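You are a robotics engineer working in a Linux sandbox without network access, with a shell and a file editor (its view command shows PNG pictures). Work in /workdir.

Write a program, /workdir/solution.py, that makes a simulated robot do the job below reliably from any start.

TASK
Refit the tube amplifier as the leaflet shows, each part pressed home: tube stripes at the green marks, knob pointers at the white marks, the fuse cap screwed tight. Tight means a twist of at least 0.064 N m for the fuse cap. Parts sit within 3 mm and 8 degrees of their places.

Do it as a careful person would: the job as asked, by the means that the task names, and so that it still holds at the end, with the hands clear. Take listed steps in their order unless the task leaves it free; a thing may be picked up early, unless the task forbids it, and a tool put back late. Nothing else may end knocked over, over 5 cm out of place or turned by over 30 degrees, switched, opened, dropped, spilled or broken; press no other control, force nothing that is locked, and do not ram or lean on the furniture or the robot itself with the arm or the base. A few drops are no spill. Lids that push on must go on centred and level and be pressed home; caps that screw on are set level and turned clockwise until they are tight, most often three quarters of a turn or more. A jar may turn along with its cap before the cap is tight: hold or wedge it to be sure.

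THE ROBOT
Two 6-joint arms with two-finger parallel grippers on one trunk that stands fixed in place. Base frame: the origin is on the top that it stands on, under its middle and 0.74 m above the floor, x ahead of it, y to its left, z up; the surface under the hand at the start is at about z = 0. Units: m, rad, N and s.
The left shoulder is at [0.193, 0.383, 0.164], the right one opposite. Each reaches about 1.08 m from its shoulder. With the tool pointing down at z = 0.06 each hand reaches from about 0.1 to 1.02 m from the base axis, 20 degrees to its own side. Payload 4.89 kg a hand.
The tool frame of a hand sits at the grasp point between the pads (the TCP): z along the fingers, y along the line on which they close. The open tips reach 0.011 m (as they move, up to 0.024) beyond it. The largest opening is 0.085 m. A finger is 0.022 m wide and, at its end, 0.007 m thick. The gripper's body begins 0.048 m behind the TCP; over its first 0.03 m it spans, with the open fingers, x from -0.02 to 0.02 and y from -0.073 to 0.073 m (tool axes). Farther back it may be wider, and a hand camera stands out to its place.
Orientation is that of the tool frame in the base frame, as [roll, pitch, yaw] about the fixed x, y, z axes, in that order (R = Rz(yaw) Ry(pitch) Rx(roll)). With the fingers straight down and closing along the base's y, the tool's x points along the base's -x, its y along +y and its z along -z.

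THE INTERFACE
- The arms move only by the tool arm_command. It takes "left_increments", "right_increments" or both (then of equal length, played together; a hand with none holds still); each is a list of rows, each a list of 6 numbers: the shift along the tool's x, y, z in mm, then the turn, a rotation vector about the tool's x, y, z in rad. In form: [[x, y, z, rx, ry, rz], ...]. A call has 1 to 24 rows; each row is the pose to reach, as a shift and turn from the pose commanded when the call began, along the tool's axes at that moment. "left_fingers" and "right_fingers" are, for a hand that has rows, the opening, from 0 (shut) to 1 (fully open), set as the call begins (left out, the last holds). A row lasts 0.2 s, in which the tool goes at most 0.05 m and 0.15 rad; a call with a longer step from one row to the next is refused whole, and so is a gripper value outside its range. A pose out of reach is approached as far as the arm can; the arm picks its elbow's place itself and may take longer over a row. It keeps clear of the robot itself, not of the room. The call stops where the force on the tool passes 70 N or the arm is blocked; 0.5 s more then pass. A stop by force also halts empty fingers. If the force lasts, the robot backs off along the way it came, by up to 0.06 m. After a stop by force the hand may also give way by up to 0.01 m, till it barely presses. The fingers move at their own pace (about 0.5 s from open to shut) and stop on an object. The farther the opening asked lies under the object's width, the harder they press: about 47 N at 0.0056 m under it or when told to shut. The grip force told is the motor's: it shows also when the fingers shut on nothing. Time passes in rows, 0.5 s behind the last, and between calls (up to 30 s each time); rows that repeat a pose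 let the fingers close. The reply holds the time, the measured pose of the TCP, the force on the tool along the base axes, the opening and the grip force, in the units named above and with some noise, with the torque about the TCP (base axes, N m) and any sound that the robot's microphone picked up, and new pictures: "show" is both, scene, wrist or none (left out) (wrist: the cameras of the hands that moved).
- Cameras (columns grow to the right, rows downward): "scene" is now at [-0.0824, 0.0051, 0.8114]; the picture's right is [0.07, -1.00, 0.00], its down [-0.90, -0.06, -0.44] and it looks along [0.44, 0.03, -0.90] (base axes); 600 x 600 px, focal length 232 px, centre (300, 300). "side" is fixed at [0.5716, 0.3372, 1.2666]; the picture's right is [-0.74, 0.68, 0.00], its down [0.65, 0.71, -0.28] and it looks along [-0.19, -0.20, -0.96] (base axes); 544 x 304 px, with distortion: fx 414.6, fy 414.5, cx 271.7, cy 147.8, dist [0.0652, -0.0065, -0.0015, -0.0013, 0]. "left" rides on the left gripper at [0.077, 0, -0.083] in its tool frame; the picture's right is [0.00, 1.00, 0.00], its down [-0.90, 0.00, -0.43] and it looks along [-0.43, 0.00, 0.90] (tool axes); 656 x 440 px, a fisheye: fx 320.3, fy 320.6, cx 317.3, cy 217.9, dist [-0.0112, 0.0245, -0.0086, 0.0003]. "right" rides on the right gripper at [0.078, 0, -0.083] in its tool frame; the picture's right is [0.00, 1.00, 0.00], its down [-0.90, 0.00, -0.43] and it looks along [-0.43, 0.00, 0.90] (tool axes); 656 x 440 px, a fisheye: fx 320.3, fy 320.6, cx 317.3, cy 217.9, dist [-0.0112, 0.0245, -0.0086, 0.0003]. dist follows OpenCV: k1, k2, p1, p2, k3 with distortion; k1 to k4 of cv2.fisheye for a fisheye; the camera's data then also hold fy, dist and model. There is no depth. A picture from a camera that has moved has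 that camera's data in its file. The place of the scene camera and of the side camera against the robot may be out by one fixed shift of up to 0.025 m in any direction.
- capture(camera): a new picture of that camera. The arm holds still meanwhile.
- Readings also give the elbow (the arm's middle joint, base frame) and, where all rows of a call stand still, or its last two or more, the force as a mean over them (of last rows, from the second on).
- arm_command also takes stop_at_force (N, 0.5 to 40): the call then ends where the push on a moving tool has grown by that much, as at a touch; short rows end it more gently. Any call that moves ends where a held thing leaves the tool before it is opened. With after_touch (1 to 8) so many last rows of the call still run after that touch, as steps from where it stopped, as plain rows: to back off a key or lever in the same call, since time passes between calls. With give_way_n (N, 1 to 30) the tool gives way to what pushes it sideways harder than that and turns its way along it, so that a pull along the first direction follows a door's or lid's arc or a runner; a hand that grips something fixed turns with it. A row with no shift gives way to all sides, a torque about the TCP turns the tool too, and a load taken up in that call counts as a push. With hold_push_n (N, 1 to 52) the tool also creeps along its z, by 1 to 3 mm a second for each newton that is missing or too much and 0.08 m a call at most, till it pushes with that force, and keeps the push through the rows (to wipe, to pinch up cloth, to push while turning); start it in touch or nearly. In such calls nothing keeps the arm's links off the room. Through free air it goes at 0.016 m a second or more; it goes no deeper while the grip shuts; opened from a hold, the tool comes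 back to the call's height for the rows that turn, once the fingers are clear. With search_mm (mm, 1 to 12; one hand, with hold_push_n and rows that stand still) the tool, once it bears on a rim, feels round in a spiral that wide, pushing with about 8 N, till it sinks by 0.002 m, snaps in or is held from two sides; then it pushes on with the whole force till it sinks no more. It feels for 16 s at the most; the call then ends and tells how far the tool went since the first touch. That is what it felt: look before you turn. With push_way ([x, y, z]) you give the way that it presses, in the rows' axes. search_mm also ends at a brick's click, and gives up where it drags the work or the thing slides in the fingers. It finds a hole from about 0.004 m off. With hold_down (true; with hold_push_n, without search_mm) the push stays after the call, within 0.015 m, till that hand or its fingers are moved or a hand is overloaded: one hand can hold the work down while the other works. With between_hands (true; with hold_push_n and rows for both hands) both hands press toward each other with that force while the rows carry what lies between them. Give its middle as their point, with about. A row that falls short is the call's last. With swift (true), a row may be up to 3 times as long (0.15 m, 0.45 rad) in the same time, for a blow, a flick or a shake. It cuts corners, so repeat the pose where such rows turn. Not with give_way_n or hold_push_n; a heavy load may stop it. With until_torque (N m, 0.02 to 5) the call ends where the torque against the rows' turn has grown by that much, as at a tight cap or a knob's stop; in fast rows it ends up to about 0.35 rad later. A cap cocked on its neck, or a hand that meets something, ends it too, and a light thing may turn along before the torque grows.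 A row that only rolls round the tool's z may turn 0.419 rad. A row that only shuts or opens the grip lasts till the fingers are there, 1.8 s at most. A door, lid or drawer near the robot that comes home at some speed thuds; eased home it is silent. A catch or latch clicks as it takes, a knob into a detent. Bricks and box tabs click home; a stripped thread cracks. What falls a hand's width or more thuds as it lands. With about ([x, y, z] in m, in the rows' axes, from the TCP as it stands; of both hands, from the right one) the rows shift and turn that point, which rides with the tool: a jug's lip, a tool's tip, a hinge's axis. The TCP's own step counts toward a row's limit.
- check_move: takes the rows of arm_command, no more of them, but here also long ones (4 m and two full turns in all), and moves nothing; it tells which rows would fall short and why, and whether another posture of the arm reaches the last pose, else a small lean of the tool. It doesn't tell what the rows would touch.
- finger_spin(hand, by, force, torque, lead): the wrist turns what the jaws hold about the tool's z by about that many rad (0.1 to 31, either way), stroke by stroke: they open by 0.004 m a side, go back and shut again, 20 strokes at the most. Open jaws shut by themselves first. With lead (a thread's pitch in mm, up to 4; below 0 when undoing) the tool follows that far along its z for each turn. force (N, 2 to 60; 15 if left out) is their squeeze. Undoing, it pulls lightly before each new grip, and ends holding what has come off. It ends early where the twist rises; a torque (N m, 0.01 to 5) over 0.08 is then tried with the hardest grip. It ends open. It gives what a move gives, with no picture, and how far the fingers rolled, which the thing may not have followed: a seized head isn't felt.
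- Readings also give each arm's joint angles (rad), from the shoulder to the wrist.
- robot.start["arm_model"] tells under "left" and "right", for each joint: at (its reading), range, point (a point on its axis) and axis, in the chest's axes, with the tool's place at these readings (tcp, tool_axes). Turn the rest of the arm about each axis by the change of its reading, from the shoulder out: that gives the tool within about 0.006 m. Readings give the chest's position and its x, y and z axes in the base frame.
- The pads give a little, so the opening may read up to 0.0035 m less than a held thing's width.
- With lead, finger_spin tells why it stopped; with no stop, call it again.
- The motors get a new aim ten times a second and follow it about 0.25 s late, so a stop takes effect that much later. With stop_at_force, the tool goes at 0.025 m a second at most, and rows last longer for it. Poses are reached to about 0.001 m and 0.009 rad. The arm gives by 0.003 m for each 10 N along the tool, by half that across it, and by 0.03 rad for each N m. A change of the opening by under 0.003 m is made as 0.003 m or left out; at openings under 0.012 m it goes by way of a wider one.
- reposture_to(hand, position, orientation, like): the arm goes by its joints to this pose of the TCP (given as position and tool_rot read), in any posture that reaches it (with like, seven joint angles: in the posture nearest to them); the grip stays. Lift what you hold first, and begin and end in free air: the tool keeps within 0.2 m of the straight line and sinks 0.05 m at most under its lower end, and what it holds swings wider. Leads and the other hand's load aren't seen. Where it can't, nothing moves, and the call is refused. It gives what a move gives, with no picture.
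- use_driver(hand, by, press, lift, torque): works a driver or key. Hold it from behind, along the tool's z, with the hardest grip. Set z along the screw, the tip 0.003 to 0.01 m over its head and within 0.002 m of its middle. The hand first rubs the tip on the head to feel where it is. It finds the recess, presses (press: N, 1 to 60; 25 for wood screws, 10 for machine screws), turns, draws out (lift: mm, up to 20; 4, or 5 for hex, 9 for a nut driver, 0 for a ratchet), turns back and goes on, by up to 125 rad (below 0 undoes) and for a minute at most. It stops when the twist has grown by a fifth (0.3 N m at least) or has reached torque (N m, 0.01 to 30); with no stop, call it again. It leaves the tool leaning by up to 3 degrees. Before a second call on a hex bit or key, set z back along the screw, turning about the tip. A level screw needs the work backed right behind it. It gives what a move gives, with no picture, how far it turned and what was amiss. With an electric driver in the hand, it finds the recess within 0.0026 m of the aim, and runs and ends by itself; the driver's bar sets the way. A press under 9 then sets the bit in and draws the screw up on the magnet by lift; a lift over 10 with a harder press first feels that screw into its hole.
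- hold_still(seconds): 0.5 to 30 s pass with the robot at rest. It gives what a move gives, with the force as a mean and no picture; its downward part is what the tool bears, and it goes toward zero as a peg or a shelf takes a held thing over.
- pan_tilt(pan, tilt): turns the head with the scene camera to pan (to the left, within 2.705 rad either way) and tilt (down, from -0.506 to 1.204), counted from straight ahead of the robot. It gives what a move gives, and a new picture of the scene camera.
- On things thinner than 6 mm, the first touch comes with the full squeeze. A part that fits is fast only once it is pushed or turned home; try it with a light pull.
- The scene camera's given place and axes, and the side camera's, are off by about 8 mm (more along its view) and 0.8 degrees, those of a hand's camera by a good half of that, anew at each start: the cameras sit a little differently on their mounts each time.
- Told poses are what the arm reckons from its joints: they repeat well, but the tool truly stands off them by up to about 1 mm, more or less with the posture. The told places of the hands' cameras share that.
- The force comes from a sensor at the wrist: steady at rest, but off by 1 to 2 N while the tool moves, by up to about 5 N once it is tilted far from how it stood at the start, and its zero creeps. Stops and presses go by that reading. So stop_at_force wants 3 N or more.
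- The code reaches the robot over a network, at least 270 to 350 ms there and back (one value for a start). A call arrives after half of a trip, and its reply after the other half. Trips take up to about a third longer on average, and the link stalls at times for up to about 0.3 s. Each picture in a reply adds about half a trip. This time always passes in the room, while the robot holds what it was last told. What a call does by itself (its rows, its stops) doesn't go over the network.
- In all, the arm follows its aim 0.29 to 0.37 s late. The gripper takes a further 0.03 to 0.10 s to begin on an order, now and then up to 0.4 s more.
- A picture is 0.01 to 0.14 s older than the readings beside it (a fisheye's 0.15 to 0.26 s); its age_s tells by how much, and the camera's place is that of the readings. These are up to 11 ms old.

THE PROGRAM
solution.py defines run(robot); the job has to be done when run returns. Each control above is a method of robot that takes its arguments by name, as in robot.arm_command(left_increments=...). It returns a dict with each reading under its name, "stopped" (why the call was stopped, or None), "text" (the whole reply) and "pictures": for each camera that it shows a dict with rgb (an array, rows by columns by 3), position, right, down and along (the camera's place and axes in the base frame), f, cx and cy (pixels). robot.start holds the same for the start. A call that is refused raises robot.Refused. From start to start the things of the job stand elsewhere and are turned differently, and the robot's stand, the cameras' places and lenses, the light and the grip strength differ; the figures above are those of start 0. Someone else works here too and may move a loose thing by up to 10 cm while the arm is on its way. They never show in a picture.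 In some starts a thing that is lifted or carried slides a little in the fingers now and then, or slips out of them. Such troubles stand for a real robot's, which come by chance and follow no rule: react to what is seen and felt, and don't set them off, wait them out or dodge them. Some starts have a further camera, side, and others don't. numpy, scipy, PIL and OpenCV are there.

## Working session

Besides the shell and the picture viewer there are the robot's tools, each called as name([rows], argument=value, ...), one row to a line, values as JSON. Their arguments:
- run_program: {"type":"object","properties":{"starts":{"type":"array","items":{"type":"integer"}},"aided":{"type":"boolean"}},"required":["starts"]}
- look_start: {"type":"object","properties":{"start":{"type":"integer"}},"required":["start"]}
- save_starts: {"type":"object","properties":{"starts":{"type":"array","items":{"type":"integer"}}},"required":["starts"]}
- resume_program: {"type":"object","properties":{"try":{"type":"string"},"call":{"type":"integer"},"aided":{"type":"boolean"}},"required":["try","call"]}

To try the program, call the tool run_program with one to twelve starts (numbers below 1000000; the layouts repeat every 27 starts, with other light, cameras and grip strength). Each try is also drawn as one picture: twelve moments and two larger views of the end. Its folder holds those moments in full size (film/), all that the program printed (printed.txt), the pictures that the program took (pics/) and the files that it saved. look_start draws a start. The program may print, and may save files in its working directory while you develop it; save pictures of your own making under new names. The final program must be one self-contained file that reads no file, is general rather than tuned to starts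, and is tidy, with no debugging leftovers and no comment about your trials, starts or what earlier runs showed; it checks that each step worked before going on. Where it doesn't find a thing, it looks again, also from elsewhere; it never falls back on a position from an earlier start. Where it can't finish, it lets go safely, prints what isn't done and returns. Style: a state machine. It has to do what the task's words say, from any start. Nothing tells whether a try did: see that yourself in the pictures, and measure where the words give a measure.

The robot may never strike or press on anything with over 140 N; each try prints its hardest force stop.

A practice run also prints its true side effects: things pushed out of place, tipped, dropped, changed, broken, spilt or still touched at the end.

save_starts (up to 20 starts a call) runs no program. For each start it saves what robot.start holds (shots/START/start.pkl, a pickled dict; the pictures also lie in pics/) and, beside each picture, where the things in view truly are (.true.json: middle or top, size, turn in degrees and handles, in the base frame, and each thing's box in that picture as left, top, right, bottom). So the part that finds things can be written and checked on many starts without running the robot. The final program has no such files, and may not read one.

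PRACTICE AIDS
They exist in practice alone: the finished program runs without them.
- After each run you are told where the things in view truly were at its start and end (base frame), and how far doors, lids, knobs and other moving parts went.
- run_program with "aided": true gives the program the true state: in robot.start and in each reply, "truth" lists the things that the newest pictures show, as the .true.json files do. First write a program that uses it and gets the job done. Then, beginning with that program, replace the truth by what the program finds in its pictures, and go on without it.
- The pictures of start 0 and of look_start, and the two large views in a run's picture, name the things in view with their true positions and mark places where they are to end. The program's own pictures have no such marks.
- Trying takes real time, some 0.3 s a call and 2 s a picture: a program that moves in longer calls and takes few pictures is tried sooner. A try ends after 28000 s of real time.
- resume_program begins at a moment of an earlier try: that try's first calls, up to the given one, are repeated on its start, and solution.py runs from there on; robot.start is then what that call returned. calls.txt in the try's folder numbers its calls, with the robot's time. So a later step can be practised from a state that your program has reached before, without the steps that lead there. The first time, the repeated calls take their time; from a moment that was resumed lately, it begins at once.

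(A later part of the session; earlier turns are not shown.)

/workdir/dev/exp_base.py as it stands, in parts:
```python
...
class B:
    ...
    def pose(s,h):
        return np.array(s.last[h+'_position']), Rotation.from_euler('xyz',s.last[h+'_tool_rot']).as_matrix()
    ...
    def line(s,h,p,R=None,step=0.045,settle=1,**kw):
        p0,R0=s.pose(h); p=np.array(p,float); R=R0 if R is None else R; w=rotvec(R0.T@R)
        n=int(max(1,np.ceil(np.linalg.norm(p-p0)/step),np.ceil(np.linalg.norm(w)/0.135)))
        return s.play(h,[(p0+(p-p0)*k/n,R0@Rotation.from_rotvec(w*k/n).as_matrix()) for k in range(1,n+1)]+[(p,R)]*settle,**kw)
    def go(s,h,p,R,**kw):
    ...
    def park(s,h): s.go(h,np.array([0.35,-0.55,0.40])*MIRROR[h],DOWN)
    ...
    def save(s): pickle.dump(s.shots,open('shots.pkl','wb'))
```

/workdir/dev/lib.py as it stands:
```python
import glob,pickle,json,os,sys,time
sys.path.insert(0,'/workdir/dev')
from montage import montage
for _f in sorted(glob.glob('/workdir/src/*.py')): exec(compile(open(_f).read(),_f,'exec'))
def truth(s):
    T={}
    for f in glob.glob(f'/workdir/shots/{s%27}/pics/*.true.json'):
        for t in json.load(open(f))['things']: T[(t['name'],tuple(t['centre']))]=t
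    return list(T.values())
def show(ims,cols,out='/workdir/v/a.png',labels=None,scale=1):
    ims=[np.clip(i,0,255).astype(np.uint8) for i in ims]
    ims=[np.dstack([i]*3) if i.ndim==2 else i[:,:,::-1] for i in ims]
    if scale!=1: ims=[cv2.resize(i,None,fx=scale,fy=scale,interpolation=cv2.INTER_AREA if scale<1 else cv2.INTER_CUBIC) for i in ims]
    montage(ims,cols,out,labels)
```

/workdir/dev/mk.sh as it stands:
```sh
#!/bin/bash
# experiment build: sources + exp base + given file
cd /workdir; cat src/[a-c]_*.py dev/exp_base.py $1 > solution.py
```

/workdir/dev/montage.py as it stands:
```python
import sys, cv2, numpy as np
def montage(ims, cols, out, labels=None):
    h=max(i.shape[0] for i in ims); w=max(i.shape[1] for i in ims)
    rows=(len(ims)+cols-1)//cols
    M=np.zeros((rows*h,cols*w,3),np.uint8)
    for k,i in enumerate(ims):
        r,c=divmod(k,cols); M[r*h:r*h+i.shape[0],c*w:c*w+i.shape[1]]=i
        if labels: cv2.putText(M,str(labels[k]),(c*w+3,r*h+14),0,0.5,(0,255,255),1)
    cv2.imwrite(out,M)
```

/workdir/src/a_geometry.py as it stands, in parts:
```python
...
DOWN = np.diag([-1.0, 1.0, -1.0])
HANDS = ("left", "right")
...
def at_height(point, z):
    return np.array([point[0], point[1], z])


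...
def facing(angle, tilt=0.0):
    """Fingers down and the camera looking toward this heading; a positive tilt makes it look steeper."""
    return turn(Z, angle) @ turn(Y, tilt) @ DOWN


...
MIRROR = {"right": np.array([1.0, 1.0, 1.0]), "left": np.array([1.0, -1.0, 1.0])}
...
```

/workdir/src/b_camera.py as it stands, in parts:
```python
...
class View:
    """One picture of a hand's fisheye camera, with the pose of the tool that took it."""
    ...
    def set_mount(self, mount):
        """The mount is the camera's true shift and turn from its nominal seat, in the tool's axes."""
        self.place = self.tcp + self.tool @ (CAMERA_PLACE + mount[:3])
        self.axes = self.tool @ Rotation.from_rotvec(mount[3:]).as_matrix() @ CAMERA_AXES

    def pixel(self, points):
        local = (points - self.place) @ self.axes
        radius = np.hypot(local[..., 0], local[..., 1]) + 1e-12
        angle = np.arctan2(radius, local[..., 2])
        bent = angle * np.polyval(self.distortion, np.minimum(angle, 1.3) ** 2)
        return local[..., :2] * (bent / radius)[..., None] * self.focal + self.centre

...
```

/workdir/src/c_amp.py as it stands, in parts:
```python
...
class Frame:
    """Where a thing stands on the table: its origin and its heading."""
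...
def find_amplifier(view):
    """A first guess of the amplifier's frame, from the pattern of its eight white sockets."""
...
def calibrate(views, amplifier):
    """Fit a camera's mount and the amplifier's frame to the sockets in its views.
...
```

View /workdir/v/a.png

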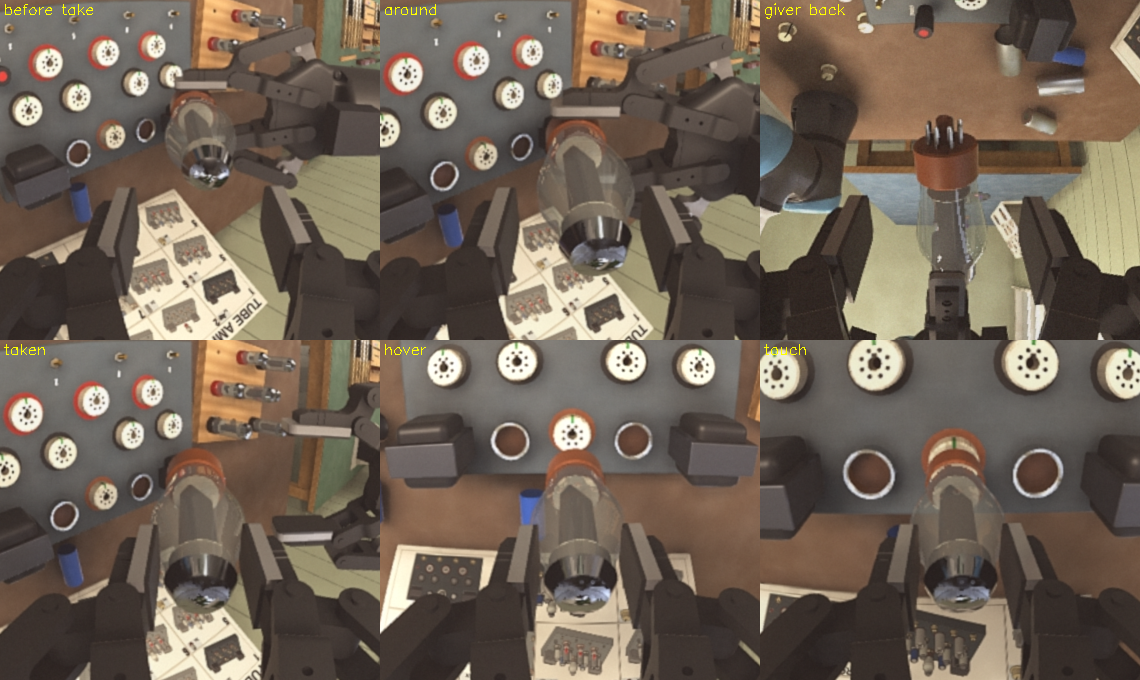

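```bash
cd /workdir
sed -n '/^VIEWS/,$p' runs/007_start1/solution.py | head -60; grep -n "" runs/007_start1/solution.py | tail -45 | cut -c1-220
```

```text
VIEWS=[((0.36,-0.01,0.26),0,0.2),((0.50,-0.02,0.36),0,0.0),((0.36,0.10,0.29),90,0.15),((0.45,-0.03,0.33),170,0.1),((0.35,-0.15,0.30),90,0.15),((0.26,-0.14,0.30),0,0.15),((0.31,-0.34,0.32),0,0.2),((0.36,-0.42,0.32),90,0.2),((0.52,-0.32,0.33),0,0.1)]
def run(robot):
    b=Bot(robot); out=[]
    for h,sg in (('left',-1),('right',1)):
        p,R=b.pose(h); b.move(h,[p[0],p[1],0.38],DOWN)
    jmove(b,'left',(0.35,0.55,0.40),DOWN)
    for h,sg in (('right',1),('left',-1)):
        for p,yaw,tilt in VIEWS:
            r=jmove(b,h,np.array(p)*[1,sg,1],Rz(np.radians(yaw*sg))@Ry(tilt)@DOWN)
            c=robot.capture(camera=h)
            out.append((h,r[h+'_position'],r[h+'_tool_rot'],r[h+'_joint angles'],c['pictures'][h],r['left_joint angles'],r['right_joint angles']))
        jmove(b,h,(0.35,-0.55*sg,0.40),DOWN)
    pickle.dump(out,open('scan.pkl','wb'))
40:    return p,R
41:def ik(h,p,R):
42:    if h=='left': p,R=MIR@p,MIR@R@MIR
43:    t=R[:,2]; W=p-0.242*t-BASE; d=np.hypot(W[0],W[1])
44:    if d<0.14: return None
45:    q1=np.arctan2(W[1],W[0])-np.arcsin(0.134/d)
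46:    e=np.array([np.cos(q1),np.sin(q1),0]); n=np.array([-e[1],e[0],0])
47:    q6=np.arccos(np.clip(t@n,-1,1)); f=np.arctan2(-t@e,-t[2]); u=np.cos(f)*e-np.sin(f)*Z
48:    a,b=(W-0.1*u)@e,(W-0.1*u)[2]; k=(a*a+b*b-0.425**2-0.392**2)/(2*0.425*0.392)
49:    if abs(k)>1: return None
50:    q4=np.arccos(k); q2=np.arctan2(a,b)-np.arctan2(0.392*np.sin(q4),0.425+0.392*k)
51:    q7=np.arctan2(-R[:,0]@np.cross(t,u),-R[:,0]@u)
52:    q=np.array([q1,q2,q4,q2+q4-f,q6,q7])
53:    return q if np.all((q>=LIM[:,0])&(q<=LIM[:,1])) else None
54:def jmove(b,h,p,R,**kw):
55:    p=np.array(p,float); q1=ik(h,p,R)
56:    if q1 is None: print('no ik',h,p); return
57:    q0=np.delete(b.last[h+'_joint angles'],2)
58:    n=2
59:    while True:
60:        P,RR=fk(h,np.linspace(q0,q1,n+1))
61:        if np.linalg.norm(np.diff(P,axis=0),axis=1).max()<0.045 and np.linalg.norm((Rot.from_matrix(RR[:-1]).inv()*Rot.from_matrix(RR[1:])).as_rotvec(),axis=1).max()<0.135: break
62:        n+=1
63:    P[-1]=p; RR[-1]=R; poses=list(zip(P[1:],RR[1:]))+[(p,R)]
64:    while poses:
65:        p0,R0=b.pose(h)
66:        rows=[list(R0.T@(a-p0)*1000)+list(Rot.from_matrix(R0.T@B).as_rotvec()) for a,B in poses[:24]]; poses=poses[24:]
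67:        b.last=b.r.arm_command(**{h+'_increments':rows},**({} if poses else kw))
68:        if b.last['stopped']: print('STOP',b.last['stopped']); break
69:    e=np.linalg.norm(b.pose(h)[0]-p)
70:    if e>0.003: print('short',h,p,e,b.last['text'][:300])
71:    return b.last
72:VIEWS=[((0.36,-0.01,0.26),0,0.2),((0.50,-0.02,0.36),0,0.0),((0.36,0.10,0.29),90,0.15),((0.45,-0.03,0.33),170,0.1),((0.35,-0.15,0.30),90,0.15),((0.26,-0.14,0.30),0,0.15),((0.31,-0.34,0.32),0,0.2),((0.36,-0.42,0.32),90,
73:def run(robot):
74:    b=Bot(robot); out=[]
75:    for h,sg in (('left',-1),('right',1)):
76:        p,R=b.pose(h); b.move(h,[p[0],p[1],0.38],DOWN)
77:    jmove(b,'left',(0.35,0.55,0.40),DOWN)
78:    for h,sg in (('right',1),('left',-1)):
79:        for p,yaw,tilt in VIEWS:
80:            r=jmove(b,h,np.array(p)*[1,sg,1],Rz(np.radians(yaw*sg))@Ry(tilt)@DOWN)
81:            c=robot.capture(camera=h)
82:            out.append((h,r[h+'_position'],r[h+'_tool_rot'],r[h+'_joint angles'],c['pictures'][h],r['left_joint angles'],r['right_joint angles']))
83:        jmove(b,h,(0.35,-0.55*sg,0.40),DOWN)
84:    pickle.dump(out,open('scan.pkl','wb'))
```

```bash
cd /workdir/dev; python3 - <<'E'
from lib import *
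S=pickle.load(open('/workdir/runs/007_start2/scan.pkl','rb'))
show([s[4]['rgb'] for s in S],5,labels=[f'{i}{s[0][0]}' for i,s in enumerate(S)],scale=0.42)
E
```

```text
(no output)
```

View /workdir/v/a.png

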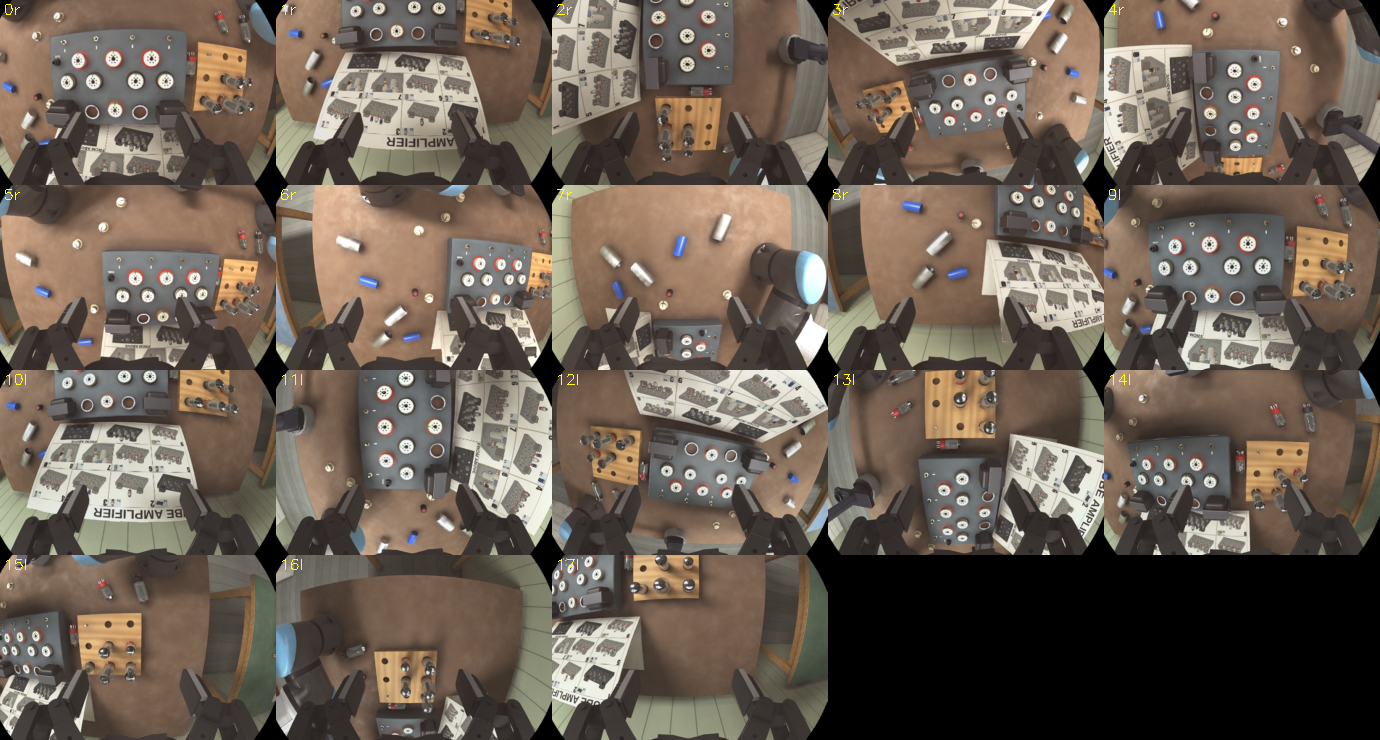

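```bash
cd /workdir; df -h . | tail -1; cat > dev/e5.py <<'E'
SCAN=[((0.36,-0.01,0.26),0,0.2),((0.50,-0.02,0.36),0,0.0),((0.36,0.10,0.29),90,0.15),((0.45,-0.03,0.33),170,0.1),((0.35,-0.15,0.30),90,0.15),((0.26,-0.14,0.30),0,0.15),((0.31,-0.34,0.32),0,0.2),((0.36,-0.42,0.32),90,0.2),((0.52,-0.32,0.33),0,0.1)]
def run(robot):
    b=B(robot)
    for h in HANDS: b.line(h,at_height(b.pose(h)[0],0.38),DOWN)
    b.park('left')
    for h in ('right','left'):
        for p,yaw,tilt in SCAN:
            b.go(h,np.array(p)*MIRROR[h],facing(np.radians(yaw)*MIRROR[h][1],tilt),show='wrist')
            b.shots.append(('scan',h,b.last['pictures'][h],{k:v for k,v in b.last.items() if k!='pictures'},np.zeros(6)))
        b.park(h)
    b.save()
E
dev/mk.sh dev/e5.py; python3 -c "import solution"
```

```text
/dev/vda        252G  1.9G   80G   3% /
```

run_program(starts=[0,5,6,7,8,9,10,11,12,13,14,15], aided=true)

```text
start 0: the program ran to its end; ended at 77 s after 23 calls; force stops 0; side effects: none; picture: runs/012_start0/film.png
truly, at the start (base frame, m): cartridge fuse middle [0.25, 0.322, 0.02], turned -98.0 degrees; brown based tube middle [0.563, 0.341, 0.02], turned 46.0 degrees; blue capacitor middle [0.514, -0.219, 0.015], turned 169.0 degrees; blue capacitor middle [0.535, 0.003, 0.015], turned 180.0 degrees; black based tube middle [0.399, 0.435, 0.055], turned -128.0 degrees; black based tube middle [0.381, 0.305, 0.055], turned -86.0 degrees; black based tube middle [0.325, 0.379, 0.055], turned -63.0 degrees; black based tube middle [0.268, 0.453, 0.055], turned -113.0 degrees; red based tube middle [0.333, 0.444, 0.042], turned -73.0 degrees; shield can middle [0.528, -0.299, 0.019], turned -165.0 degrees; red based tube middle [0.316, 0.313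, 0.042], turned -133.0 degrees; shield can middle [0.422, -0.219, 0.019], turned -78.0 degrees; red based tube middle [0.259, 0.388, 0.042], turned -90.0 degrees; shield can middle [0.528, -0.452, 0.019], turned 146.0 degrees; pointer knob middle [0.215, -0.161, 0.01], turned 94.0 degrees; pointer knob middle [0.086, -0.162, 0.01], turned -51.0 degrees
truly, at the end (base frame, m): cartridge fuse middle [0.25, 0.322, 0.02], turned -98.0 degrees; brown based tube middle [0.563, 0.341, 0.02], turned 46.0 degrees; blue capacitor middle [0.514, -0.219, 0.015], turned 169.0 degrees; blue capacitor middle [0.535, 0.003, 0.015], turned 180.0 degrees; black based tube middle [0.399, 0.435, 0.055], turned -128.0 degrees; black based tube middle [0.381, 0.305, 0.055], turned -86.0 degrees; black based tube middle [0.325, 0.379, 0.055], turned -63.0 degrees; black based tube middle [0.268, 0.453, 0.055], turned -113.0 degrees; red based tube middle [0.333, 0.444, 0.042], turned -73.0 degrees; shield can middle [0.528, -0.299, 0.019], turned -165.0 degrees; red based tube middle [0.316, 0.313, 0.042], turned -133.0 degrees; shield can middle [0.422, -0.219, 0.019], turned -78.0 degrees; red based tube middle [0.259, 0.388, 0.042], turned -90.0 degrees; shield can middle [0.528, -0.452, 0.019], turned 146.0 degrees; pointer knob middle [0.215, -0.161, 0.01], turned 94.0 degrees; pointer knob middle [0.086, -0.162, 0.01], turned -51.0 degrees

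start 5: the program ran to its end; ended at 75 s after 23 calls; force stops 0; side effects: none; picture: runs/012_start5/film.png
truly, at the start (base frame, m): cartridge fuse middle [0.244, 0.283, 0.02], turned -85.0 degrees; brown based tube middle [0.37, 0.359, 0.065], turned -65.0 degrees; blue capacitor middle [0.405, -0.183, 0.015], turned 109.0 degrees; blue capacitor middle [0.645, -0.235, 0.015], turned 101.0 degrees; black based tube middle [0.49, 0.446, 0.015], turned -19.0 degrees; black based tube middle [0.376, 0.293, 0.055], turned -73.0 degrees; black based tube middle [0.305, 0.354, 0.055], turned -50.0 degrees; black based tube middle [0.268, 0.526, 0.015], turned 122.0 degrees; red based tube middle [0.379, 0.544, 0.014], turned 42.0 degrees; shield can middle [0.519, -0.284, 0.019], turned -140.0 degrees; red based tube middle [0.31, 0.288, 0.042], turned -120.0 degrees; shield can middle [0.558, -0.206, 0.019], turned 177.0 degrees; red based tube middle [0.239, 0.349, 0.042], turned -77.0 degrees; shield can middle [0.491, -0.422, 0.019], turned -24.0 degrees; pointer knob middle [0.201, -0.035, 0.01], turned 85.0 degrees; pointer knob middle [0.341, -0.186, 0.01], turned 168.0 degrees
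truly, at the end (base frame, m): cartridge fuse middle [0.244, 0.283, 0.02], turned -85.0 degrees; brown based tube middle [0.37, 0.359, 0.065], turned -65.0 degrees; blue capacitor middle [0.405, -0.183, 0.015], turned 109.0 degrees; blue capacitor middle [0.645, -0.235, 0.015], turned 101.0 degrees; black based tube middle [0.49, 0.446, 0.015], turned -19.0 degrees; black based tube middle [0.376, 0.293, 0.055], turned -73.0 degrees; black based tube middle [0.305, 0.354, 0.055], turned -50.0 degrees; black based tube middle [0.268, 0.526, 0.015], turned 122.0 degrees; red based tube middle [0.379, 0.544, 0.014], turned 42.0 degrees; shield can middle [0.519, -0.284, 0.019], turned -140.0 degrees; red based tube middle [0.31, 0.288, 0.042], turned -120.0 degrees; shield can middle [0.558, -0.206, 0.019], turned 177.0 degrees; red based tube middle [0.239, 0.349, 0.042], turned -77.0 degrees; shield can middle [0.491, -0.422, 0.019], turned -24.0 degrees; pointer knob middle [0.201, -0.035, 0.01], turned 85.0 degrees; pointer knob middle [0.341, -0.186, 0.01], turned 168.0 degrees

start 6: the program ran to its end; ended at 78 s after 23 calls; force stops 0; side effects: none; picture: runs/012_start6/film.png
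truly, at the start (base frame, m): cartridge fuse middle [0.284, 0.299, 0.02], turned -90.0 degrees; brown based tube middle [0.504, 0.334, 0.02], turned -41.0 degrees; blue capacitor middle [0.502, 0.013, 0.015], turned 127.0 degrees; blue capacitor middle [0.346, -0.304, 0.015], turned -25.0 degrees; black based tube middle [0.556, 0.511, 0.015], turned 130.0 degrees; black based tube middle [0.462, 0.254, 0.015], turned 100.0 degrees; black based tube middle [0.35, 0.365, 0.055], turned -55.0 degrees; black based tube middle [0.293, 0.561, 0.015], turned 46.0 degrees; red based tube middle [0.434, 0.526, 0.014], turned 115.0 degrees; shield can middle [0.471, -0.244, 0.019], turned -157.0 degrees; red based tube middle [0.35, 0.299, 0.042], turned -125.0 degrees; shield can middle [0.354, -0.433, 0.019], turned -60.0 degrees; red based tube middle [0.284, 0.365, 0.042], turned -82.0 degrees; shield can middle [0.508, -0.058, 0.019], turned -84.0 degrees; pointer knob middle [0.203, -0.207, 0.01], turned 95.0 degrees; pointer knob middle [0.214, -0.297, 0.01], turned -130.0 degrees
truly, at the end (base frame, m): cartridge fuse middle [0.284, 0.299, 0.02], turned -90.0 degrees; brown based tube middle [0.504, 0.334, 0.02], turned -41.0 degrees; blue capacitor middle [0.502, 0.013, 0.015], turned 127.0 degrees; blue capacitor middle [0.346, -0.304, 0.015], turned -25.0 degrees; black based tube middle [0.556, 0.511, 0.015], turned 130.0 degrees; black based tube middle [0.462, 0.254, 0.015], turned 100.0 degrees; black based tube middle [0.35, 0.365, 0.055], turned -55.0 degrees; black based tube middle [0.293, 0.561, 0.015], turned 46.0 degrees; red based tube middle [0.434, 0.526, 0.014], turned 115.0 degrees; shield can middle [0.471, -0.244, 0.019], turned -157.0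 degrees; red based tube middle [0.35, 0.299, 0.042], turned -125.0 degrees; shield can middle [0.354, -0.433, 0.019], turned -60.0 degrees; red based tube middle [0.284, 0.365, 0.042], turned -82.0 degrees; shield can middle [0.508, -0.058, 0.019], turned -84.0 degrees; pointer knob middle [0.203, -0.207, 0.01], turned 95.0 degrees; pointer knob middle [0.214, -0.297, 0.01], turned -130.0 degrees

start 7: the program ran to its end; ended at 76 s after 23 calls; force stops 0; side effects: none; picture: runs/012_start7/film.png
truly, at the start (base frame, m): cartridge fuse middle [0.247, 0.294, 0.02], turned -99.0 degrees; brown based tube middle [0.541, 0.28, 0.02], turned -126.0 degrees; blue capacitor middle [0.379, -0.376, 0.015], turned -55.0 degrees; blue capacitor middle [0.412, -0.197, 0.015], turned 38.0 degrees; black based tube middle [0.571, 0.44, 0.015], turned 145.0 degrees; black based tube middle [0.378, 0.273, 0.055], turned -87.0 degrees; black based tube middle [0.323, 0.349, 0.055], turned -64.0 degrees; black based tube middle [0.325, 0.522, 0.015], turned 119.0 degrees; red based tube middle [0.333, 0.414, 0.042], turned -74.0 degrees; shield can middle [0.592, -0.434, 0.019], turned 31.0 degrees; red based tube middle [0.312, 0.284, 0.042], turned -134.0 degrees; shield can middle [0.515, -0.24, 0.019], turned 119.0 degrees; red based tube middle [0.258, 0.359, 0.042], turned -91.0 degrees; shield can middle [0.481, -0.408, 0.019], turned -88.0 degrees; pointer knob middle [0.243, -0.188, 0.01], turned 103.0 degrees; pointer knob middle [0.118, -0.165, 0.01], turned 41.0 degrees
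truly, at the end (base frame, m): cartridge fuse middle [0.247, 0.294, 0.02], turned -99.0 degrees; brown based tube middle [0.541, 0.28, 0.02], turned -126.0 degrees; blue capacitor middle [0.379, -0.376, 0.015], turned -55.0 degrees; blue capacitor middle [0.412, -0.197, 0.015], turned 38.0 degrees; black based tube middle [0.571, 0.44, 0.015], turned 145.0 degrees; black based tube middle [0.378, 0.273, 0.055], turned -87.0 degrees; black based tube middle [0.323, 0.349, 0.055], turned -64.0 degrees; black based tube middle [0.325, 0.522, 0.015], turned 119.0 degrees; red based tube middle [0.333, 0.414, 0.042], turned -74.0 degrees; shield can middle [0.592, -0.434, 0.019], turned 31.0 degrees; red based tube middle [0.312, 0.284, 0.042], turned -134.0 degrees; shield can middle [0.515, -0.24, 0.019], turned 119.0 degrees; red based tube middle [0.258, 0.359, 0.042], turned -91.0 degrees; shield can middle [0.481, -0.408, 0.019], turned -88.0 degrees; pointer knob middle [0.243, -0.188, 0.01], turned 103.0 degrees; pointer knob middle [0.118, -0.165, 0.01], turned 41.0 degrees

start 8: the program ran to its end; ended at 78 s after 23 calls; force stops 0; side effects: none; picture: runs/012_start8/film.png
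truly, at the start (base frame, m): cartridge fuse middle [0.317, 0.175, 0.02], turned -93.0 degrees; brown based tube middle [0.452, 0.235, 0.065], turned -73.0 degrees; blue capacitor middle [0.371, -0.428, 0.015], turned 95.0 degrees; blue capacitor middle [0.358, -0.551, 0.015], turned 8.0 degrees; black based tube middle [0.568, 0.381, 0.015], turned 55.0 degrees; black based tube middle [0.449, 0.169, 0.055], turned -81.0 degrees; black based tube middle [0.386, 0.238, 0.055], turned -58.0 degrees; black based tube middle [0.122, 0.245, 0.015], turned -92.0 degrees; red based tube middle [0.229, 0.376, 0.014], turned 42.0 degrees; shield can middle [0.485, -0.33, 0.019], turned -130.0 degrees; red based tube middle [0.383, 0.172, 0.042], turned -128.0 degrees; shield can middle [0.285, -0.438, 0.019], turned 8.0 degrees; red based tube middle [0.247, 0.222, 0.014], turned -2.0 degrees; shield can middle [0.577, -0.307, 0.019], turned 28.0 degrees; pointer knob middle [0.401, -0.284, 0.01], turned -51.0 degrees; pointer knob middle [0.081, -0.262, 0.01], turned -132.0 degrees
truly, at the end (base frame, m): cartridge fuse middle [0.317, 0.175, 0.02], turned -93.0 degrees; brown based tube middle [0.452, 0.235, 0.065], turned -73.0 degrees; blue capacitor middle [0.371, -0.428, 0.015], turned 95.0 degrees; blue capacitor middle [0.358, -0.551, 0.015], turned 8.0 degrees; black based tube middle [0.568, 0.381, 0.015], turned 55.0 degrees; black based tube middle [0.449, 0.169, 0.055], turned -81.0 degrees; black based tube middle [0.386, 0.238, 0.055], turned -58.0 degrees; black based tube middle [0.122, 0.245, 0.015], turned -92.0 degrees; red based tube middle [0.229, 0.376, 0.014], turned 42.0 degrees; shield can middle [0.485, -0.33, 0.019], turned -130.0 degrees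; red based tube middle [0.383, 0.172, 0.042], turned -128.0 degrees; shield can middle [0.285, -0.438, 0.019], turned 8.0 degrees; red based tube middle [0.247, 0.222, 0.014], turned -2.0 degrees; shield can middle [0.577, -0.307, 0.019], turned 28.0 degrees; pointer knob middle [0.401, -0.284, 0.01], turned -51.0 degrees; pointer knob middle [0.081, -0.262, 0.01], turned -132.0 degrees

start 9: the program ran to its end; ended at 78 s after 23 calls; force stops 0; side effects: none; picture: runs/012_start9/film.png
truly, at the start (base frame, m): cartridge fuse middle [0.284, 0.299, 0.02], turned -90.0 degrees; brown based tube middle [0.563, 0.393, 0.02], turned -123.0 degrees; blue capacitor middle [0.42, -0.182, 0.015], turned -35.0 degrees; blue capacitor middle [0.478, -0.271, 0.015], turned -123.0 degrees; black based tube middle [0.472, 0.547, 0.015], turned -161.0 degrees; black based tube middle [0.474, 0.292, 0.015], turned 155.0 degrees; black based tube middle [0.35, 0.365, 0.055], turned -55.0 degrees; black based tube middle [0.284, 0.431, 0.055], turned -105.0 degrees; red based tube middle [0.337, 0.496, 0.014], turned 84.0 degrees; shield can middle [0.078, -0.24, 0.019], turned 29.0 degrees; red based tube middle [0.35, 0.299, 0.042], turned -125.0 degrees; shield can middle [0.468, -0.46, 0.019], turned 36.0 degrees; red based tube middle [0.284, 0.365, 0.042], turned -82.0 degrees; shield can middle [0.646, -0.204, 0.019], turned 40.0 degrees; pointer knob middle [0.188, -0.092, 0.01], turned 165.0 degrees; pointer knob middle [0.25, -0.315, 0.01], turned 178.0 degrees
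truly, at the end (base frame, m): cartridge fuse middle [0.284, 0.299, 0.02], turned -90.0 degrees; brown based tube middle [0.563, 0.393, 0.02], turned -123.0 degrees; blue capacitor middle [0.42, -0.182, 0.015], turned -35.0 degrees; blue capacitor middle [0.478, -0.271, 0.015], turned -123.0 degrees; black based tube middle [0.472, 0.547, 0.015], turned -161.0 degrees; black based tube middle [0.474, 0.292, 0.015], turned 155.0 degrees; black based tube middle [0.35, 0.365, 0.055], turned -55.0 degrees; black based tube middle [0.284, 0.431, 0.055], turned -105.0 degrees; red based tube middle [0.337, 0.496, 0.014], turned 84.0 degrees; shield can middle [0.078, -0.24, 0.019], turned 29.0 degrees; red based tube middle [0.35, 0.299, 0.042], turned -125.0 degrees; shield can middle [0.468, -0.46, 0.019], turned 36.0 degrees; red based tube middle [0.284, 0.365, 0.042], turned -82.0 degrees; shield can middle [0.646, -0.204, 0.019], turned 40.0 degrees; pointer knob middle [0.188, -0.092, 0.01], turned 165.0 degrees; pointer knob middle [0.25, -0.315, 0.01], turned 178.0 degrees

start 10: the program ran to its end; ended at 75 s after 23 calls; force stops 0; side effects: none; picture: runs/012_start10/film.png
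truly, at the start (base frame, m): cartridge fuse middle [0.264, 0.272, 0.02], turned -81.0 degrees; brown based tube middle [0.526, 0.335, 0.02], turned -22.0 degrees; blue capacitor middle [0.523, -0.036, 0.015], turned -180.0 degrees; blue capacitor middle [0.123, -0.265, 0.015], turned -55.0 degrees; black based tube middle [0.544, 0.473, 0.015], turned -7.0 degrees; black based tube middle [0.394, 0.292, 0.055], turned -69.0 degrees; black based tube middle [0.319, 0.347, 0.055], turned -46.0 degrees; black based tube middle [0.244, 0.403, 0.055], turned -96.0 degrees; red based tube middle [0.475, 0.535, 0.014], turned -7.0 degrees; shield can middle [0.432, -0.237, 0.019], turned -62.0 degrees; red based tube middle [0.329, 0.282, 0.042], turned -116.0 degrees; shield can middle [0.635, -0.378, 0.019], turned -23.0 degrees; red based tube middle [0.254, 0.338, 0.042], turned -73.0 degrees; shield can middle [0.491, -0.342, 0.019], turned 79.0 degrees; pointer knob middle [0.282, -0.163, 0.01], turned -47.0 degrees; pointer knob middle [0.175, -0.147, 0.01], turned 174.0 degrees
truly, at the end (base frame, m): cartridge fuse middle [0.264, 0.272, 0.02], turned -81.0 degrees; brown based tube middle [0.526, 0.335, 0.02], turned -22.0 degrees; blue capacitor middle [0.523, -0.036, 0.015], turned -180.0 degrees; blue capacitor middle [0.123, -0.265, 0.015], turned -55.0 degrees; black based tube middle [0.544, 0.473, 0.015], turned -7.0 degrees; black based tube middle [0.394, 0.292, 0.055], turned -69.0 degrees; black based tube middle [0.319, 0.347, 0.055], turned -46.0 degrees; black based tube middle [0.244, 0.403, 0.055], turned -96.0 degrees; red based tube middle [0.475, 0.535, 0.014], turned -7.0 degrees; shield can middle [0.432, -0.237, 0.019], turned -62.0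 degrees; red based tube middle [0.329, 0.282, 0.042], turned -116.0 degrees; shield can middle [0.635, -0.378, 0.019], turned -23.0 degrees; red based tube middle [0.254, 0.338, 0.042], turned -73.0 degrees; shield can middle [0.491, -0.342, 0.019], turned 79.0 degrees; pointer knob middle [0.282, -0.163, 0.01], turned -47.0 degrees; pointer knob middle [0.175, -0.147, 0.01], turned 174.0 degrees

start 11: the program ran to its end; ended at 75 s after 23 calls; force stops 0; side effects: none; picture: runs/012_start11/film.png
truly, at the start (base frame, m): cartridge fuse middle [0.284, 0.299, 0.02], turned -90.0 degrees; brown based tube middle [0.519, 0.346, 0.02], turned 129.0 degrees; blue capacitor middle [0.408, -0.253, 0.015], turned 71.0 degrees; blue capacitor middle [0.564, -0.256, 0.015], turned 64.0 degrees; black based tube middle [0.56, 0.491, 0.015], turned -141.0 degrees; black based tube middle [0.466, 0.244, 0.016], turned -78.0 degrees; black based tube middle [0.35, 0.365, 0.055], turned -55.0 degrees; black based tube middle [0.239, 0.511, 0.015], turned 97.0 degrees; red based tube middle [0.446, 0.55, 0.014], turned 134.0 degrees; shield can middle [0.112, -0.202, 0.019], turned 163.0 degrees; red based tube middle [0.397, 0.244, 0.033], turned 140.0 degrees; shield can middle [0.536, -0.059, 0.019], turned -160.0 degrees; red based tube middle [0.284, 0.365, 0.042], turned -82.0 degrees; shield can middle [0.49, -0.365, 0.019], turned -77.0 degrees; pointer knob middle [0.189, -0.108, 0.01], turned -82.0 degrees; pointer knob middle [0.205, -0.23, 0.01], turned 24.0 degrees
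truly, at the end (base frame, m): cartridge fuse middle [0.284, 0.299, 0.02], turned -90.0 degrees; brown based tube middle [0.519, 0.346, 0.02], turned 129.0 degrees; blue capacitor middle [0.408, -0.253, 0.015], turned 71.0 degrees; blue capacitor middle [0.564, -0.256, 0.015], turned 64.0 degrees; black based tube middle [0.56, 0.491, 0.015], turned -141.0 degrees; black based tube middle [0.466, 0.244, 0.016], turned -78.0 degrees; black based tube middle [0.35, 0.365, 0.055], turned -55.0 degrees; black based tube middle [0.239, 0.511, 0.015], turned 97.0 degrees; red based tube middle [0.446, 0.55, 0.014], turned 134.0 degrees; shield can middle [0.112, -0.202, 0.019], turned 163.0 degrees; red based tube middle [0.397, 0.244, 0.033], turned 140.0 degrees; shield can middle [0.536, -0.059, 0.019], turned -160.0 degrees; red based tube middle [0.284, 0.365, 0.042], turned -82.0 degrees; shield can middle [0.49, -0.365, 0.019], turned -77.0 degrees; pointer knob middle [0.189, -0.108, 0.01], turned -82.0 degrees; pointer knob middle [0.205, -0.23, 0.01], turned 24.0 degrees

start 12: the program ran to its end; ended at 75 s after 23 calls; force stops 0; side effects: none; picture: runs/012_start12/film.png
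truly, at the start (base frame, m): cartridge fuse middle [0.284, 0.299, 0.02], turned -90.0 degrees; brown based tube middle [0.416, 0.365, 0.065], turned -70.0 degrees; blue capacitor middle [0.559, -0.401, 0.015], turned 148.0 degrees; blue capacitor middle [0.512, -0.077, 0.015], turned -166.0 degrees; black based tube middle [0.624, 0.38, 0.015], turned 10.0 degrees; black based tube middle [0.412, 0.247, 0.015], turned 77.0 degrees; black based tube middle [0.35, 0.365, 0.055], turned -55.0 degrees; black based tube middle [0.349, 0.551, 0.015], turned -103.0 degrees; red based tube middle [0.477, 0.501, 0.014], turned 52.0 degrees; shield can middle [0.064, -0.278, 0.019], turned -19.0 degrees; red based tube middle [0.35, 0.299, 0.042], turned -125.0 degrees; shield can middle [0.429, -0.234, 0.019], turned -123.0 degrees; red based tube middle [0.197, 0.305, 0.014], turned -48.0 degrees; shield can middle [0.388, -0.398, 0.019], turned -41.0 degrees; pointer knob middle [0.173, -0.09, 0.01], turned 32.0 degrees; pointer knob middle [0.051, -0.119, 0.01], turned -11.0 degrees
truly, at the end (base frame, m): cartridge fuse middle [0.284, 0.299, 0.02], turned -90.0 degrees; brown based tube middle [0.416, 0.365, 0.065], turned -70.0 degrees; blue capacitor middle [0.559, -0.401, 0.015], turned 148.0 degrees; blue capacitor middle [0.512, -0.077, 0.015], turned -166.0 degrees; black based tube middle [0.624, 0.38, 0.015], turned 10.0 degrees; black based tube middle [0.412, 0.247, 0.015], turned 77.0 degrees; black based tube middle [0.35, 0.365, 0.055], turned -55.0 degrees; black based tube middle [0.349, 0.551, 0.015], turned -103.0 degrees; red based tube middle [0.477, 0.501, 0.014], turned 52.0 degrees; shield can middle [0.064, -0.278, 0.019], turned -19.0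 degrees; red based tube middle [0.35, 0.299, 0.042], turned -125.0 degrees; shield can middle [0.429, -0.234, 0.019], turned -123.0 degrees; red based tube middle [0.197, 0.305, 0.014], turned -48.0 degrees; shield can middle [0.388, -0.398, 0.019], turned -41.0 degrees; pointer knob middle [0.173, -0.09, 0.01], turned 32.0 degrees; pointer knob middle [0.051, -0.119, 0.01], turned -11.0 degrees

start 13: the program ran to its end; ended at 73 s after 23 calls; force stops 0; side effects: none; picture: runs/012_start13/film.png
truly, at the start (base frame, m): cartridge fuse middle [0.219, 0.391, 0.02], turned -101.0 degrees; brown based tube middle [0.486, 0.385, 0.02], turned 0.0 degrees; blue capacitor middle [0.477, -0.168, 0.015], turned 157.0 degrees; blue capacitor middle [0.34, -0.351, 0.015], turned 15.0 degrees; black based tube middle [0.533, 0.507, 0.015], turned 121.0 degrees; black based tube middle [0.512, 0.293, 0.015], turned 119.0 degrees; black based tube middle [0.297, 0.443, 0.055], turned -66.0 degrees; black based tube middle [0.244, 0.52, 0.055], turned -116.0 degrees; red based tube middle [0.309, 0.508, 0.042], turned -76.0 degrees; shield can middle [0.564, -0.165, 0.019], turned 140.0 degrees; red based tube middle [0.408, 0.295, 0.014], turned 63.0 degrees; shield can middle [0.278, -0.276, 0.019], turned -176.0 degrees; red based tube middle [0.232, 0.455, 0.042], turned -93.0 degrees; shield can middle [0.514, -0.027, 0.019], turned -72.0 degrees; pointer knob middle [0.165, 0.059, 0.01], turned -109.0 degrees; pointer knob middle [0.144, -0.089, 0.01], turned -69.0 degrees
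truly, at the end (base frame, m): cartridge fuse middle [0.219, 0.391, 0.02], turned -101.0 degrees; brown based tube middle [0.486, 0.385, 0.02], turned 0.0 degrees; blue capacitor middle [0.477, -0.168, 0.015], turned 157.0 degrees; blue capacitor middle [0.34, -0.351, 0.015], turned 15.0 degrees; black based tube middle [0.533, 0.507, 0.015], turned 121.0 degrees; black based tube middle [0.512, 0.293, 0.015], turned 119.0 degrees; black based tube middle [0.297, 0.443, 0.055], turned -66.0 degrees; black based tube middle [0.244, 0.52, 0.055], turned -116.0 degrees; red based tube middle [0.309, 0.508, 0.042], turned -76.0 degrees; shield can middle [0.564, -0.165, 0.019], turned 140.0 degrees; red based tube middle [0.408, 0.295, 0.014], turned 63.0 degrees; shield can middle [0.278, -0.276, 0.019], turned -176.0 degrees; red based tube middle [0.232, 0.455, 0.042], turned -93.0 degrees; shield can middle [0.514, -0.027, 0.019], turned -72.0 degrees; pointer knob middle [0.165, 0.059, 0.01], turned -109.0 degrees; pointer knob middle [0.144, -0.089, 0.01], turned -69.0 degrees

start 14: the program ran to its end; ended at 77 s after 23 calls; force stops 0; side effects: none; picture: runs/012_start14/film.png
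truly, at the start (base frame, m): brown based tube middle [0.495, 0.414, 0.02], turned -23.0 degrees; blue capacitor middle [0.39, -0.417, 0.015], turned -170.0 degrees; blue capacitor middle [0.453, -0.181, 0.015], turned -7.0 degrees; black based tube middle [0.386, 0.511, 0.015], turned 97.0 degrees; black based tube middle [0.521, 0.198, 0.015], turned -36.0 degrees; black based tube middle [0.306, 0.396, 0.055], turned -57.0 degrees; black based tube middle [0.243, 0.465, 0.055], turned -107.0 degrees; red based tube middle [0.308, 0.462, 0.042], turned -67.0 degrees; shield can middle [0.629, -0.231, 0.019], turned 131.0 degrees; red based tube middle [0.26, 0.255, 0.014], turned 81.0 degrees; shield can middle [0.532, -0.353, 0.019], turned 147.0 degrees; red based tube middle [0.24, 0.399, 0.042], turned -84.0 degrees; shield can middle [0.196, -0.382, 0.019], turned -134.0 degrees; pointer knob middle [0.136, -0.168, 0.01], turned 36.0 degrees; pointer knob middle [0.256, -0.215, 0.01], turned -78.0 degrees; pointer knob middle [0.169, -0.277, 0.01], turned 114.0 degrees
truly, at the end (base frame, m): cartridge fuse middle [0.238, 0.333, 0.02], turned -92.0 degrees; brown based tube middle [0.495, 0.414, 0.02], turned -23.0 degrees; blue capacitor middle [0.39, -0.417, 0.015], turned -170.0 degrees; blue capacitor middle [0.453, -0.181, 0.015], turned -7.0 degrees; black based tube middle [0.386, 0.511, 0.015], turned 97.0 degrees; black based tube middle [0.521, 0.198, 0.015], turned -36.0 degrees; black based tube middle [0.306, 0.396, 0.055], turned -57.0 degrees; black based tube middle [0.243, 0.465, 0.055], turned -107.0 degrees; red based tube middle [0.308, 0.462, 0.042], turned -67.0 degrees; shield can middle [0.629, -0.231, 0.019], turned 131.0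 degrees; red based tube middle [0.26, 0.255, 0.014], turned 81.0 degrees; shield can middle [0.532, -0.353, 0.019], turned 147.0 degrees; red based tube middle [0.24, 0.399, 0.042], turned -84.0 degrees; shield can middle [0.196, -0.382, 0.019], turned -134.0 degrees; pointer knob middle [0.136, -0.168, 0.01], turned 36.0 degrees; pointer knob middle [0.256, -0.215, 0.01], turned -78.0 degrees

start 15: the program ran to its end; ended at 79 s after 23 calls; force stops 0; side effects: none; picture: runs/012_start15/film.png
truly, at the start (base frame, m): cartridge fuse middle [0.284, 0.199, 0.02], turned -90.0 degrees; brown based tube middle [0.416, 0.265, 0.065], turned -70.0 degrees; blue capacitor middle [0.196, -0.321, 0.015], turned -32.0 degrees; blue capacitor middle [0.501, -0.35, 0.015], turned -164.0 degrees; black based tube middle [0.525, 0.402, 0.015], turned -93.0 degrees; black based tube middle [0.489, 0.232, 0.015], turned -179.0 degrees; black based tube middle [0.35, 0.265, 0.055], turned -55.0 degrees; black based tube middle [0.124, 0.291, 0.015], turned -37.0 degrees; red based tube middle [0.328, 0.412, 0.014], turned 111.0 degrees; shield can middle [0.397, -0.548, 0.019], turned -135.0 degrees; red based tube middle [0.35, 0.199, 0.042], turned -125.0 degrees; shield can middle [0.414, -0.384, 0.019], turned -124.0 degrees; red based tube middle [0.22, 0.242, 0.014], turned -39.0 degrees; shield can middle [0.244, -0.502, 0.019], turned -102.0 degrees; pointer knob middle [0.175, -0.167, 0.01], turned -64.0 degrees; pointer knob middle [0.264, -0.332, 0.01], turned 45.0 degrees
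truly, at the end (base frame, m): cartridge fuse middle [0.284, 0.199, 0.02], turned -90.0 degrees; brown based tube middle [0.416, 0.265, 0.065], turned -70.0 degrees; blue capacitor middle [0.196, -0.321, 0.015], turned -32.0 degrees; blue capacitor middle [0.501, -0.35, 0.015], turned -164.0 degrees; black based tube middle [0.525, 0.402, 0.015], turned -93.0 degrees; black based tube middle [0.489, 0.232, 0.015], turned -179.0 degrees; black based tube middle [0.35, 0.265, 0.055], turned -55.0 degrees; black based tube middle [0.124, 0.291, 0.015], turned -37.0 degrees; red based tube middle [0.328, 0.412, 0.014], turned 111.0 degrees; shield can middle [0.397, -0.548, 0.019], turned -135.0 degrees; red based tube middle [0.35, 0.199, 0.042], turned -125.0 degrees; shield can middle [0.414, -0.384, 0.019], turned -124.0 degrees; red based tube middle [0.22, 0.242, 0.014], turned -39.0 degrees; shield can middle [0.244, -0.502, 0.019], turned -102.0 degrees; pointer knob middle [0.175, -0.167, 0.01], turned -64.0 degrees; pointer knob middle [0.264, -0.332, 0.01], turned 45.0 degrees
```

```bash
cd /workdir/dev; cat >> lib.py <<'E'
def scan(s):
    """calibrated survey views of layout s -> views, amp frames"""
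    if 1<=s<=4: raw=[(x[0],x[4],x[1],x[5],x[6]) for x in pickle.load(open(f'/workdir/runs/007_start{s}/scan.pkl','rb'))]
    else: raw=[(x[1],x[2],x[3][x[1]+'_position'],x[3]['left_joint angles'],x[3]['right_joint angles']) for x in pickle.load(open(f'/workdir/runs/012_start{s}/shots.pkl','rb'))]
    f=f'/workdir/dev/cache/cal{s}.pkl'; os.makedirs('/workdir/dev/cache',exist_ok=True)
    V=[View(h,pic,p,np.zeros(6)) for h,pic,p,_,_ in raw]
    if not os.path.exists(f):
        C={}
        for h in HANDS:
            W=[v for v in V if v.hand==h]; m,a,n,rms=calibrate(W[:6],find_amplifier(W[0])); C[h]=(m,a.origin,a.angle,n,rms)
        pickle.dump(C,open(f,'wb'))
    C=pickle.load(open(f,'rb'))
    for v,r in zip(V,raw): v.set_mount(C[v.hand][0]); v.joints={'left':np.delete(r[3],2),'right':np.delete(r[4],2)}
    return V,Frame(C['right'][1],C['right'][2]),C
E
python3 - <<'E'
from lib import *
for s in range(16):
    V,a,C=scan(s); print(s,[(np.round(C[h][1]*1000,1),round(np.degrees(C[h][2]),2),C[h][3],round(C[h][4],2)) for h in HANDS])
V,a,C=scan(11)
ims=[]
for i in (13,15,16,17):
    v=V[i]; u=v.pixel(np.array([0.397,0.26,0.03])).astype(int); im=np.pad(v.rgb,((100,100),(100,100),(0,0))); ims.append(im[u[1]:u[1]+200,u[0]:u[0]+200])
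show(ims,4,scale=1.6)
E
```

```text
0 [(array([3.539e+02, 4.980e+01, 2.000e-01]), np.float64(0.01), 41, 0.09), (array([354.2,  50.2,   0.5]), np.float64(-0.01), 40, 0.1)]
1 [(array([354.3,  49.8,   0.9]), np.float64(-0.05), 42, 0.12), (array([ 3.542e+02,  4.980e+01, -3.000e-01]), np.float64(-0.06), 42, 0.08)]
2 [(array([ 3.539e+02, -4.920e+01,  1.000e-01]), np.float64(0.08), 38, 0.14), (array([ 3.529e+02, -5.010e+01,  3.000e-01]), np.float64(-0.03), 41, 0.09)]
3 [(array([3.54e+02, 1.00e-01, 5.00e-01]), np.float64(0.03), 42, 0.08), (array([354.1,  -0. ,   1. ]), np.float64(0.01), 42, 0.07)]
4 [(array([354.3,  49.9,   0.4]), np.float64(0.03), 42, 0.11), (array([3.542e+02, 4.970e+01, 3.000e-01]), np.float64(-0.01), 40, 0.08)]
5 [(array([354.4,  50.1,  -0.4]), np.float64(0.12), 41, 0.11), (array([353.7,  50.1,   0. ]), np.float64(-0.05), 36, 0.09)]
6 [(array([353.9,  49.5,   0.4]), np.float64(-0.04), 42, 0.16), (array([354.2,  49.3,   1.6]), np.float64(-0.03), 38, 0.08)]
7 [(array([354. ,  49.9,   0.4]), np.float64(0.02), 42, 0.08), (array([354.3,  49.9,  -0.5]), np.float64(-0.02), 41, 0.11)]
8 [(array([ 3.551e+02, -5.050e+01, -1.000e-01]), np.float64(0.01), 44, 0.17), (array([ 3.54e+02, -4.99e+01, -2.00e-01]), np.float64(0.03), 40, 0.12)]
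9 [(array([353.7,  49.6,  -0.8]), np.float64(-0.04), 42, 0.09), (array([3.541e+02, 5.000e+01, 2.000e-01]), np.float64(-0.03), 38, 0.11)]
10 [(array([354.7,  49.3,   0.8]), np.float64(0.05), 42, 0.13), (array([ 3.545e+02,  5.040e+01, -1.000e-01]), np.float64(-0.05), 42, 0.12)]
11 [(array([354.1,  50. ,   1. ]), np.float64(-0.02), 41, 0.1), (array([ 3.54e+02,  5.02e+01, -2.00e-01]), np.float64(-0.04), 36, 0.1)]
12 [(array([353.6,  50.2,   0.7]), np.float64(0.02), 41, 0.12), (array([ 3.535e+02,  5.010e+01, -3.000e-01]), np.float64(-0.01), 42, 0.13)]
13 [(array([3.543e+02, 1.006e+02, 3.000e-01]), np.float64(0.06), 40, 0.1), (array([354.2, 100.3,   0.7]), np.float64(0.0), 39, 0.15)]
14 [(array([353.7,  50.2,   1.1]), np.float64(0.06), 41, 0.11), (array([354.2,  50.6,   1.2]), np.float64(0.05), 43, 0.14)]
15 [(array([354.9, -49.6,   1.8]), np.float64(0.04), 43, 0.14), (array([ 3.547e+02, -4.960e+01,  1.000e-01]), np.float64(0.0), 40, 0.13)]
```

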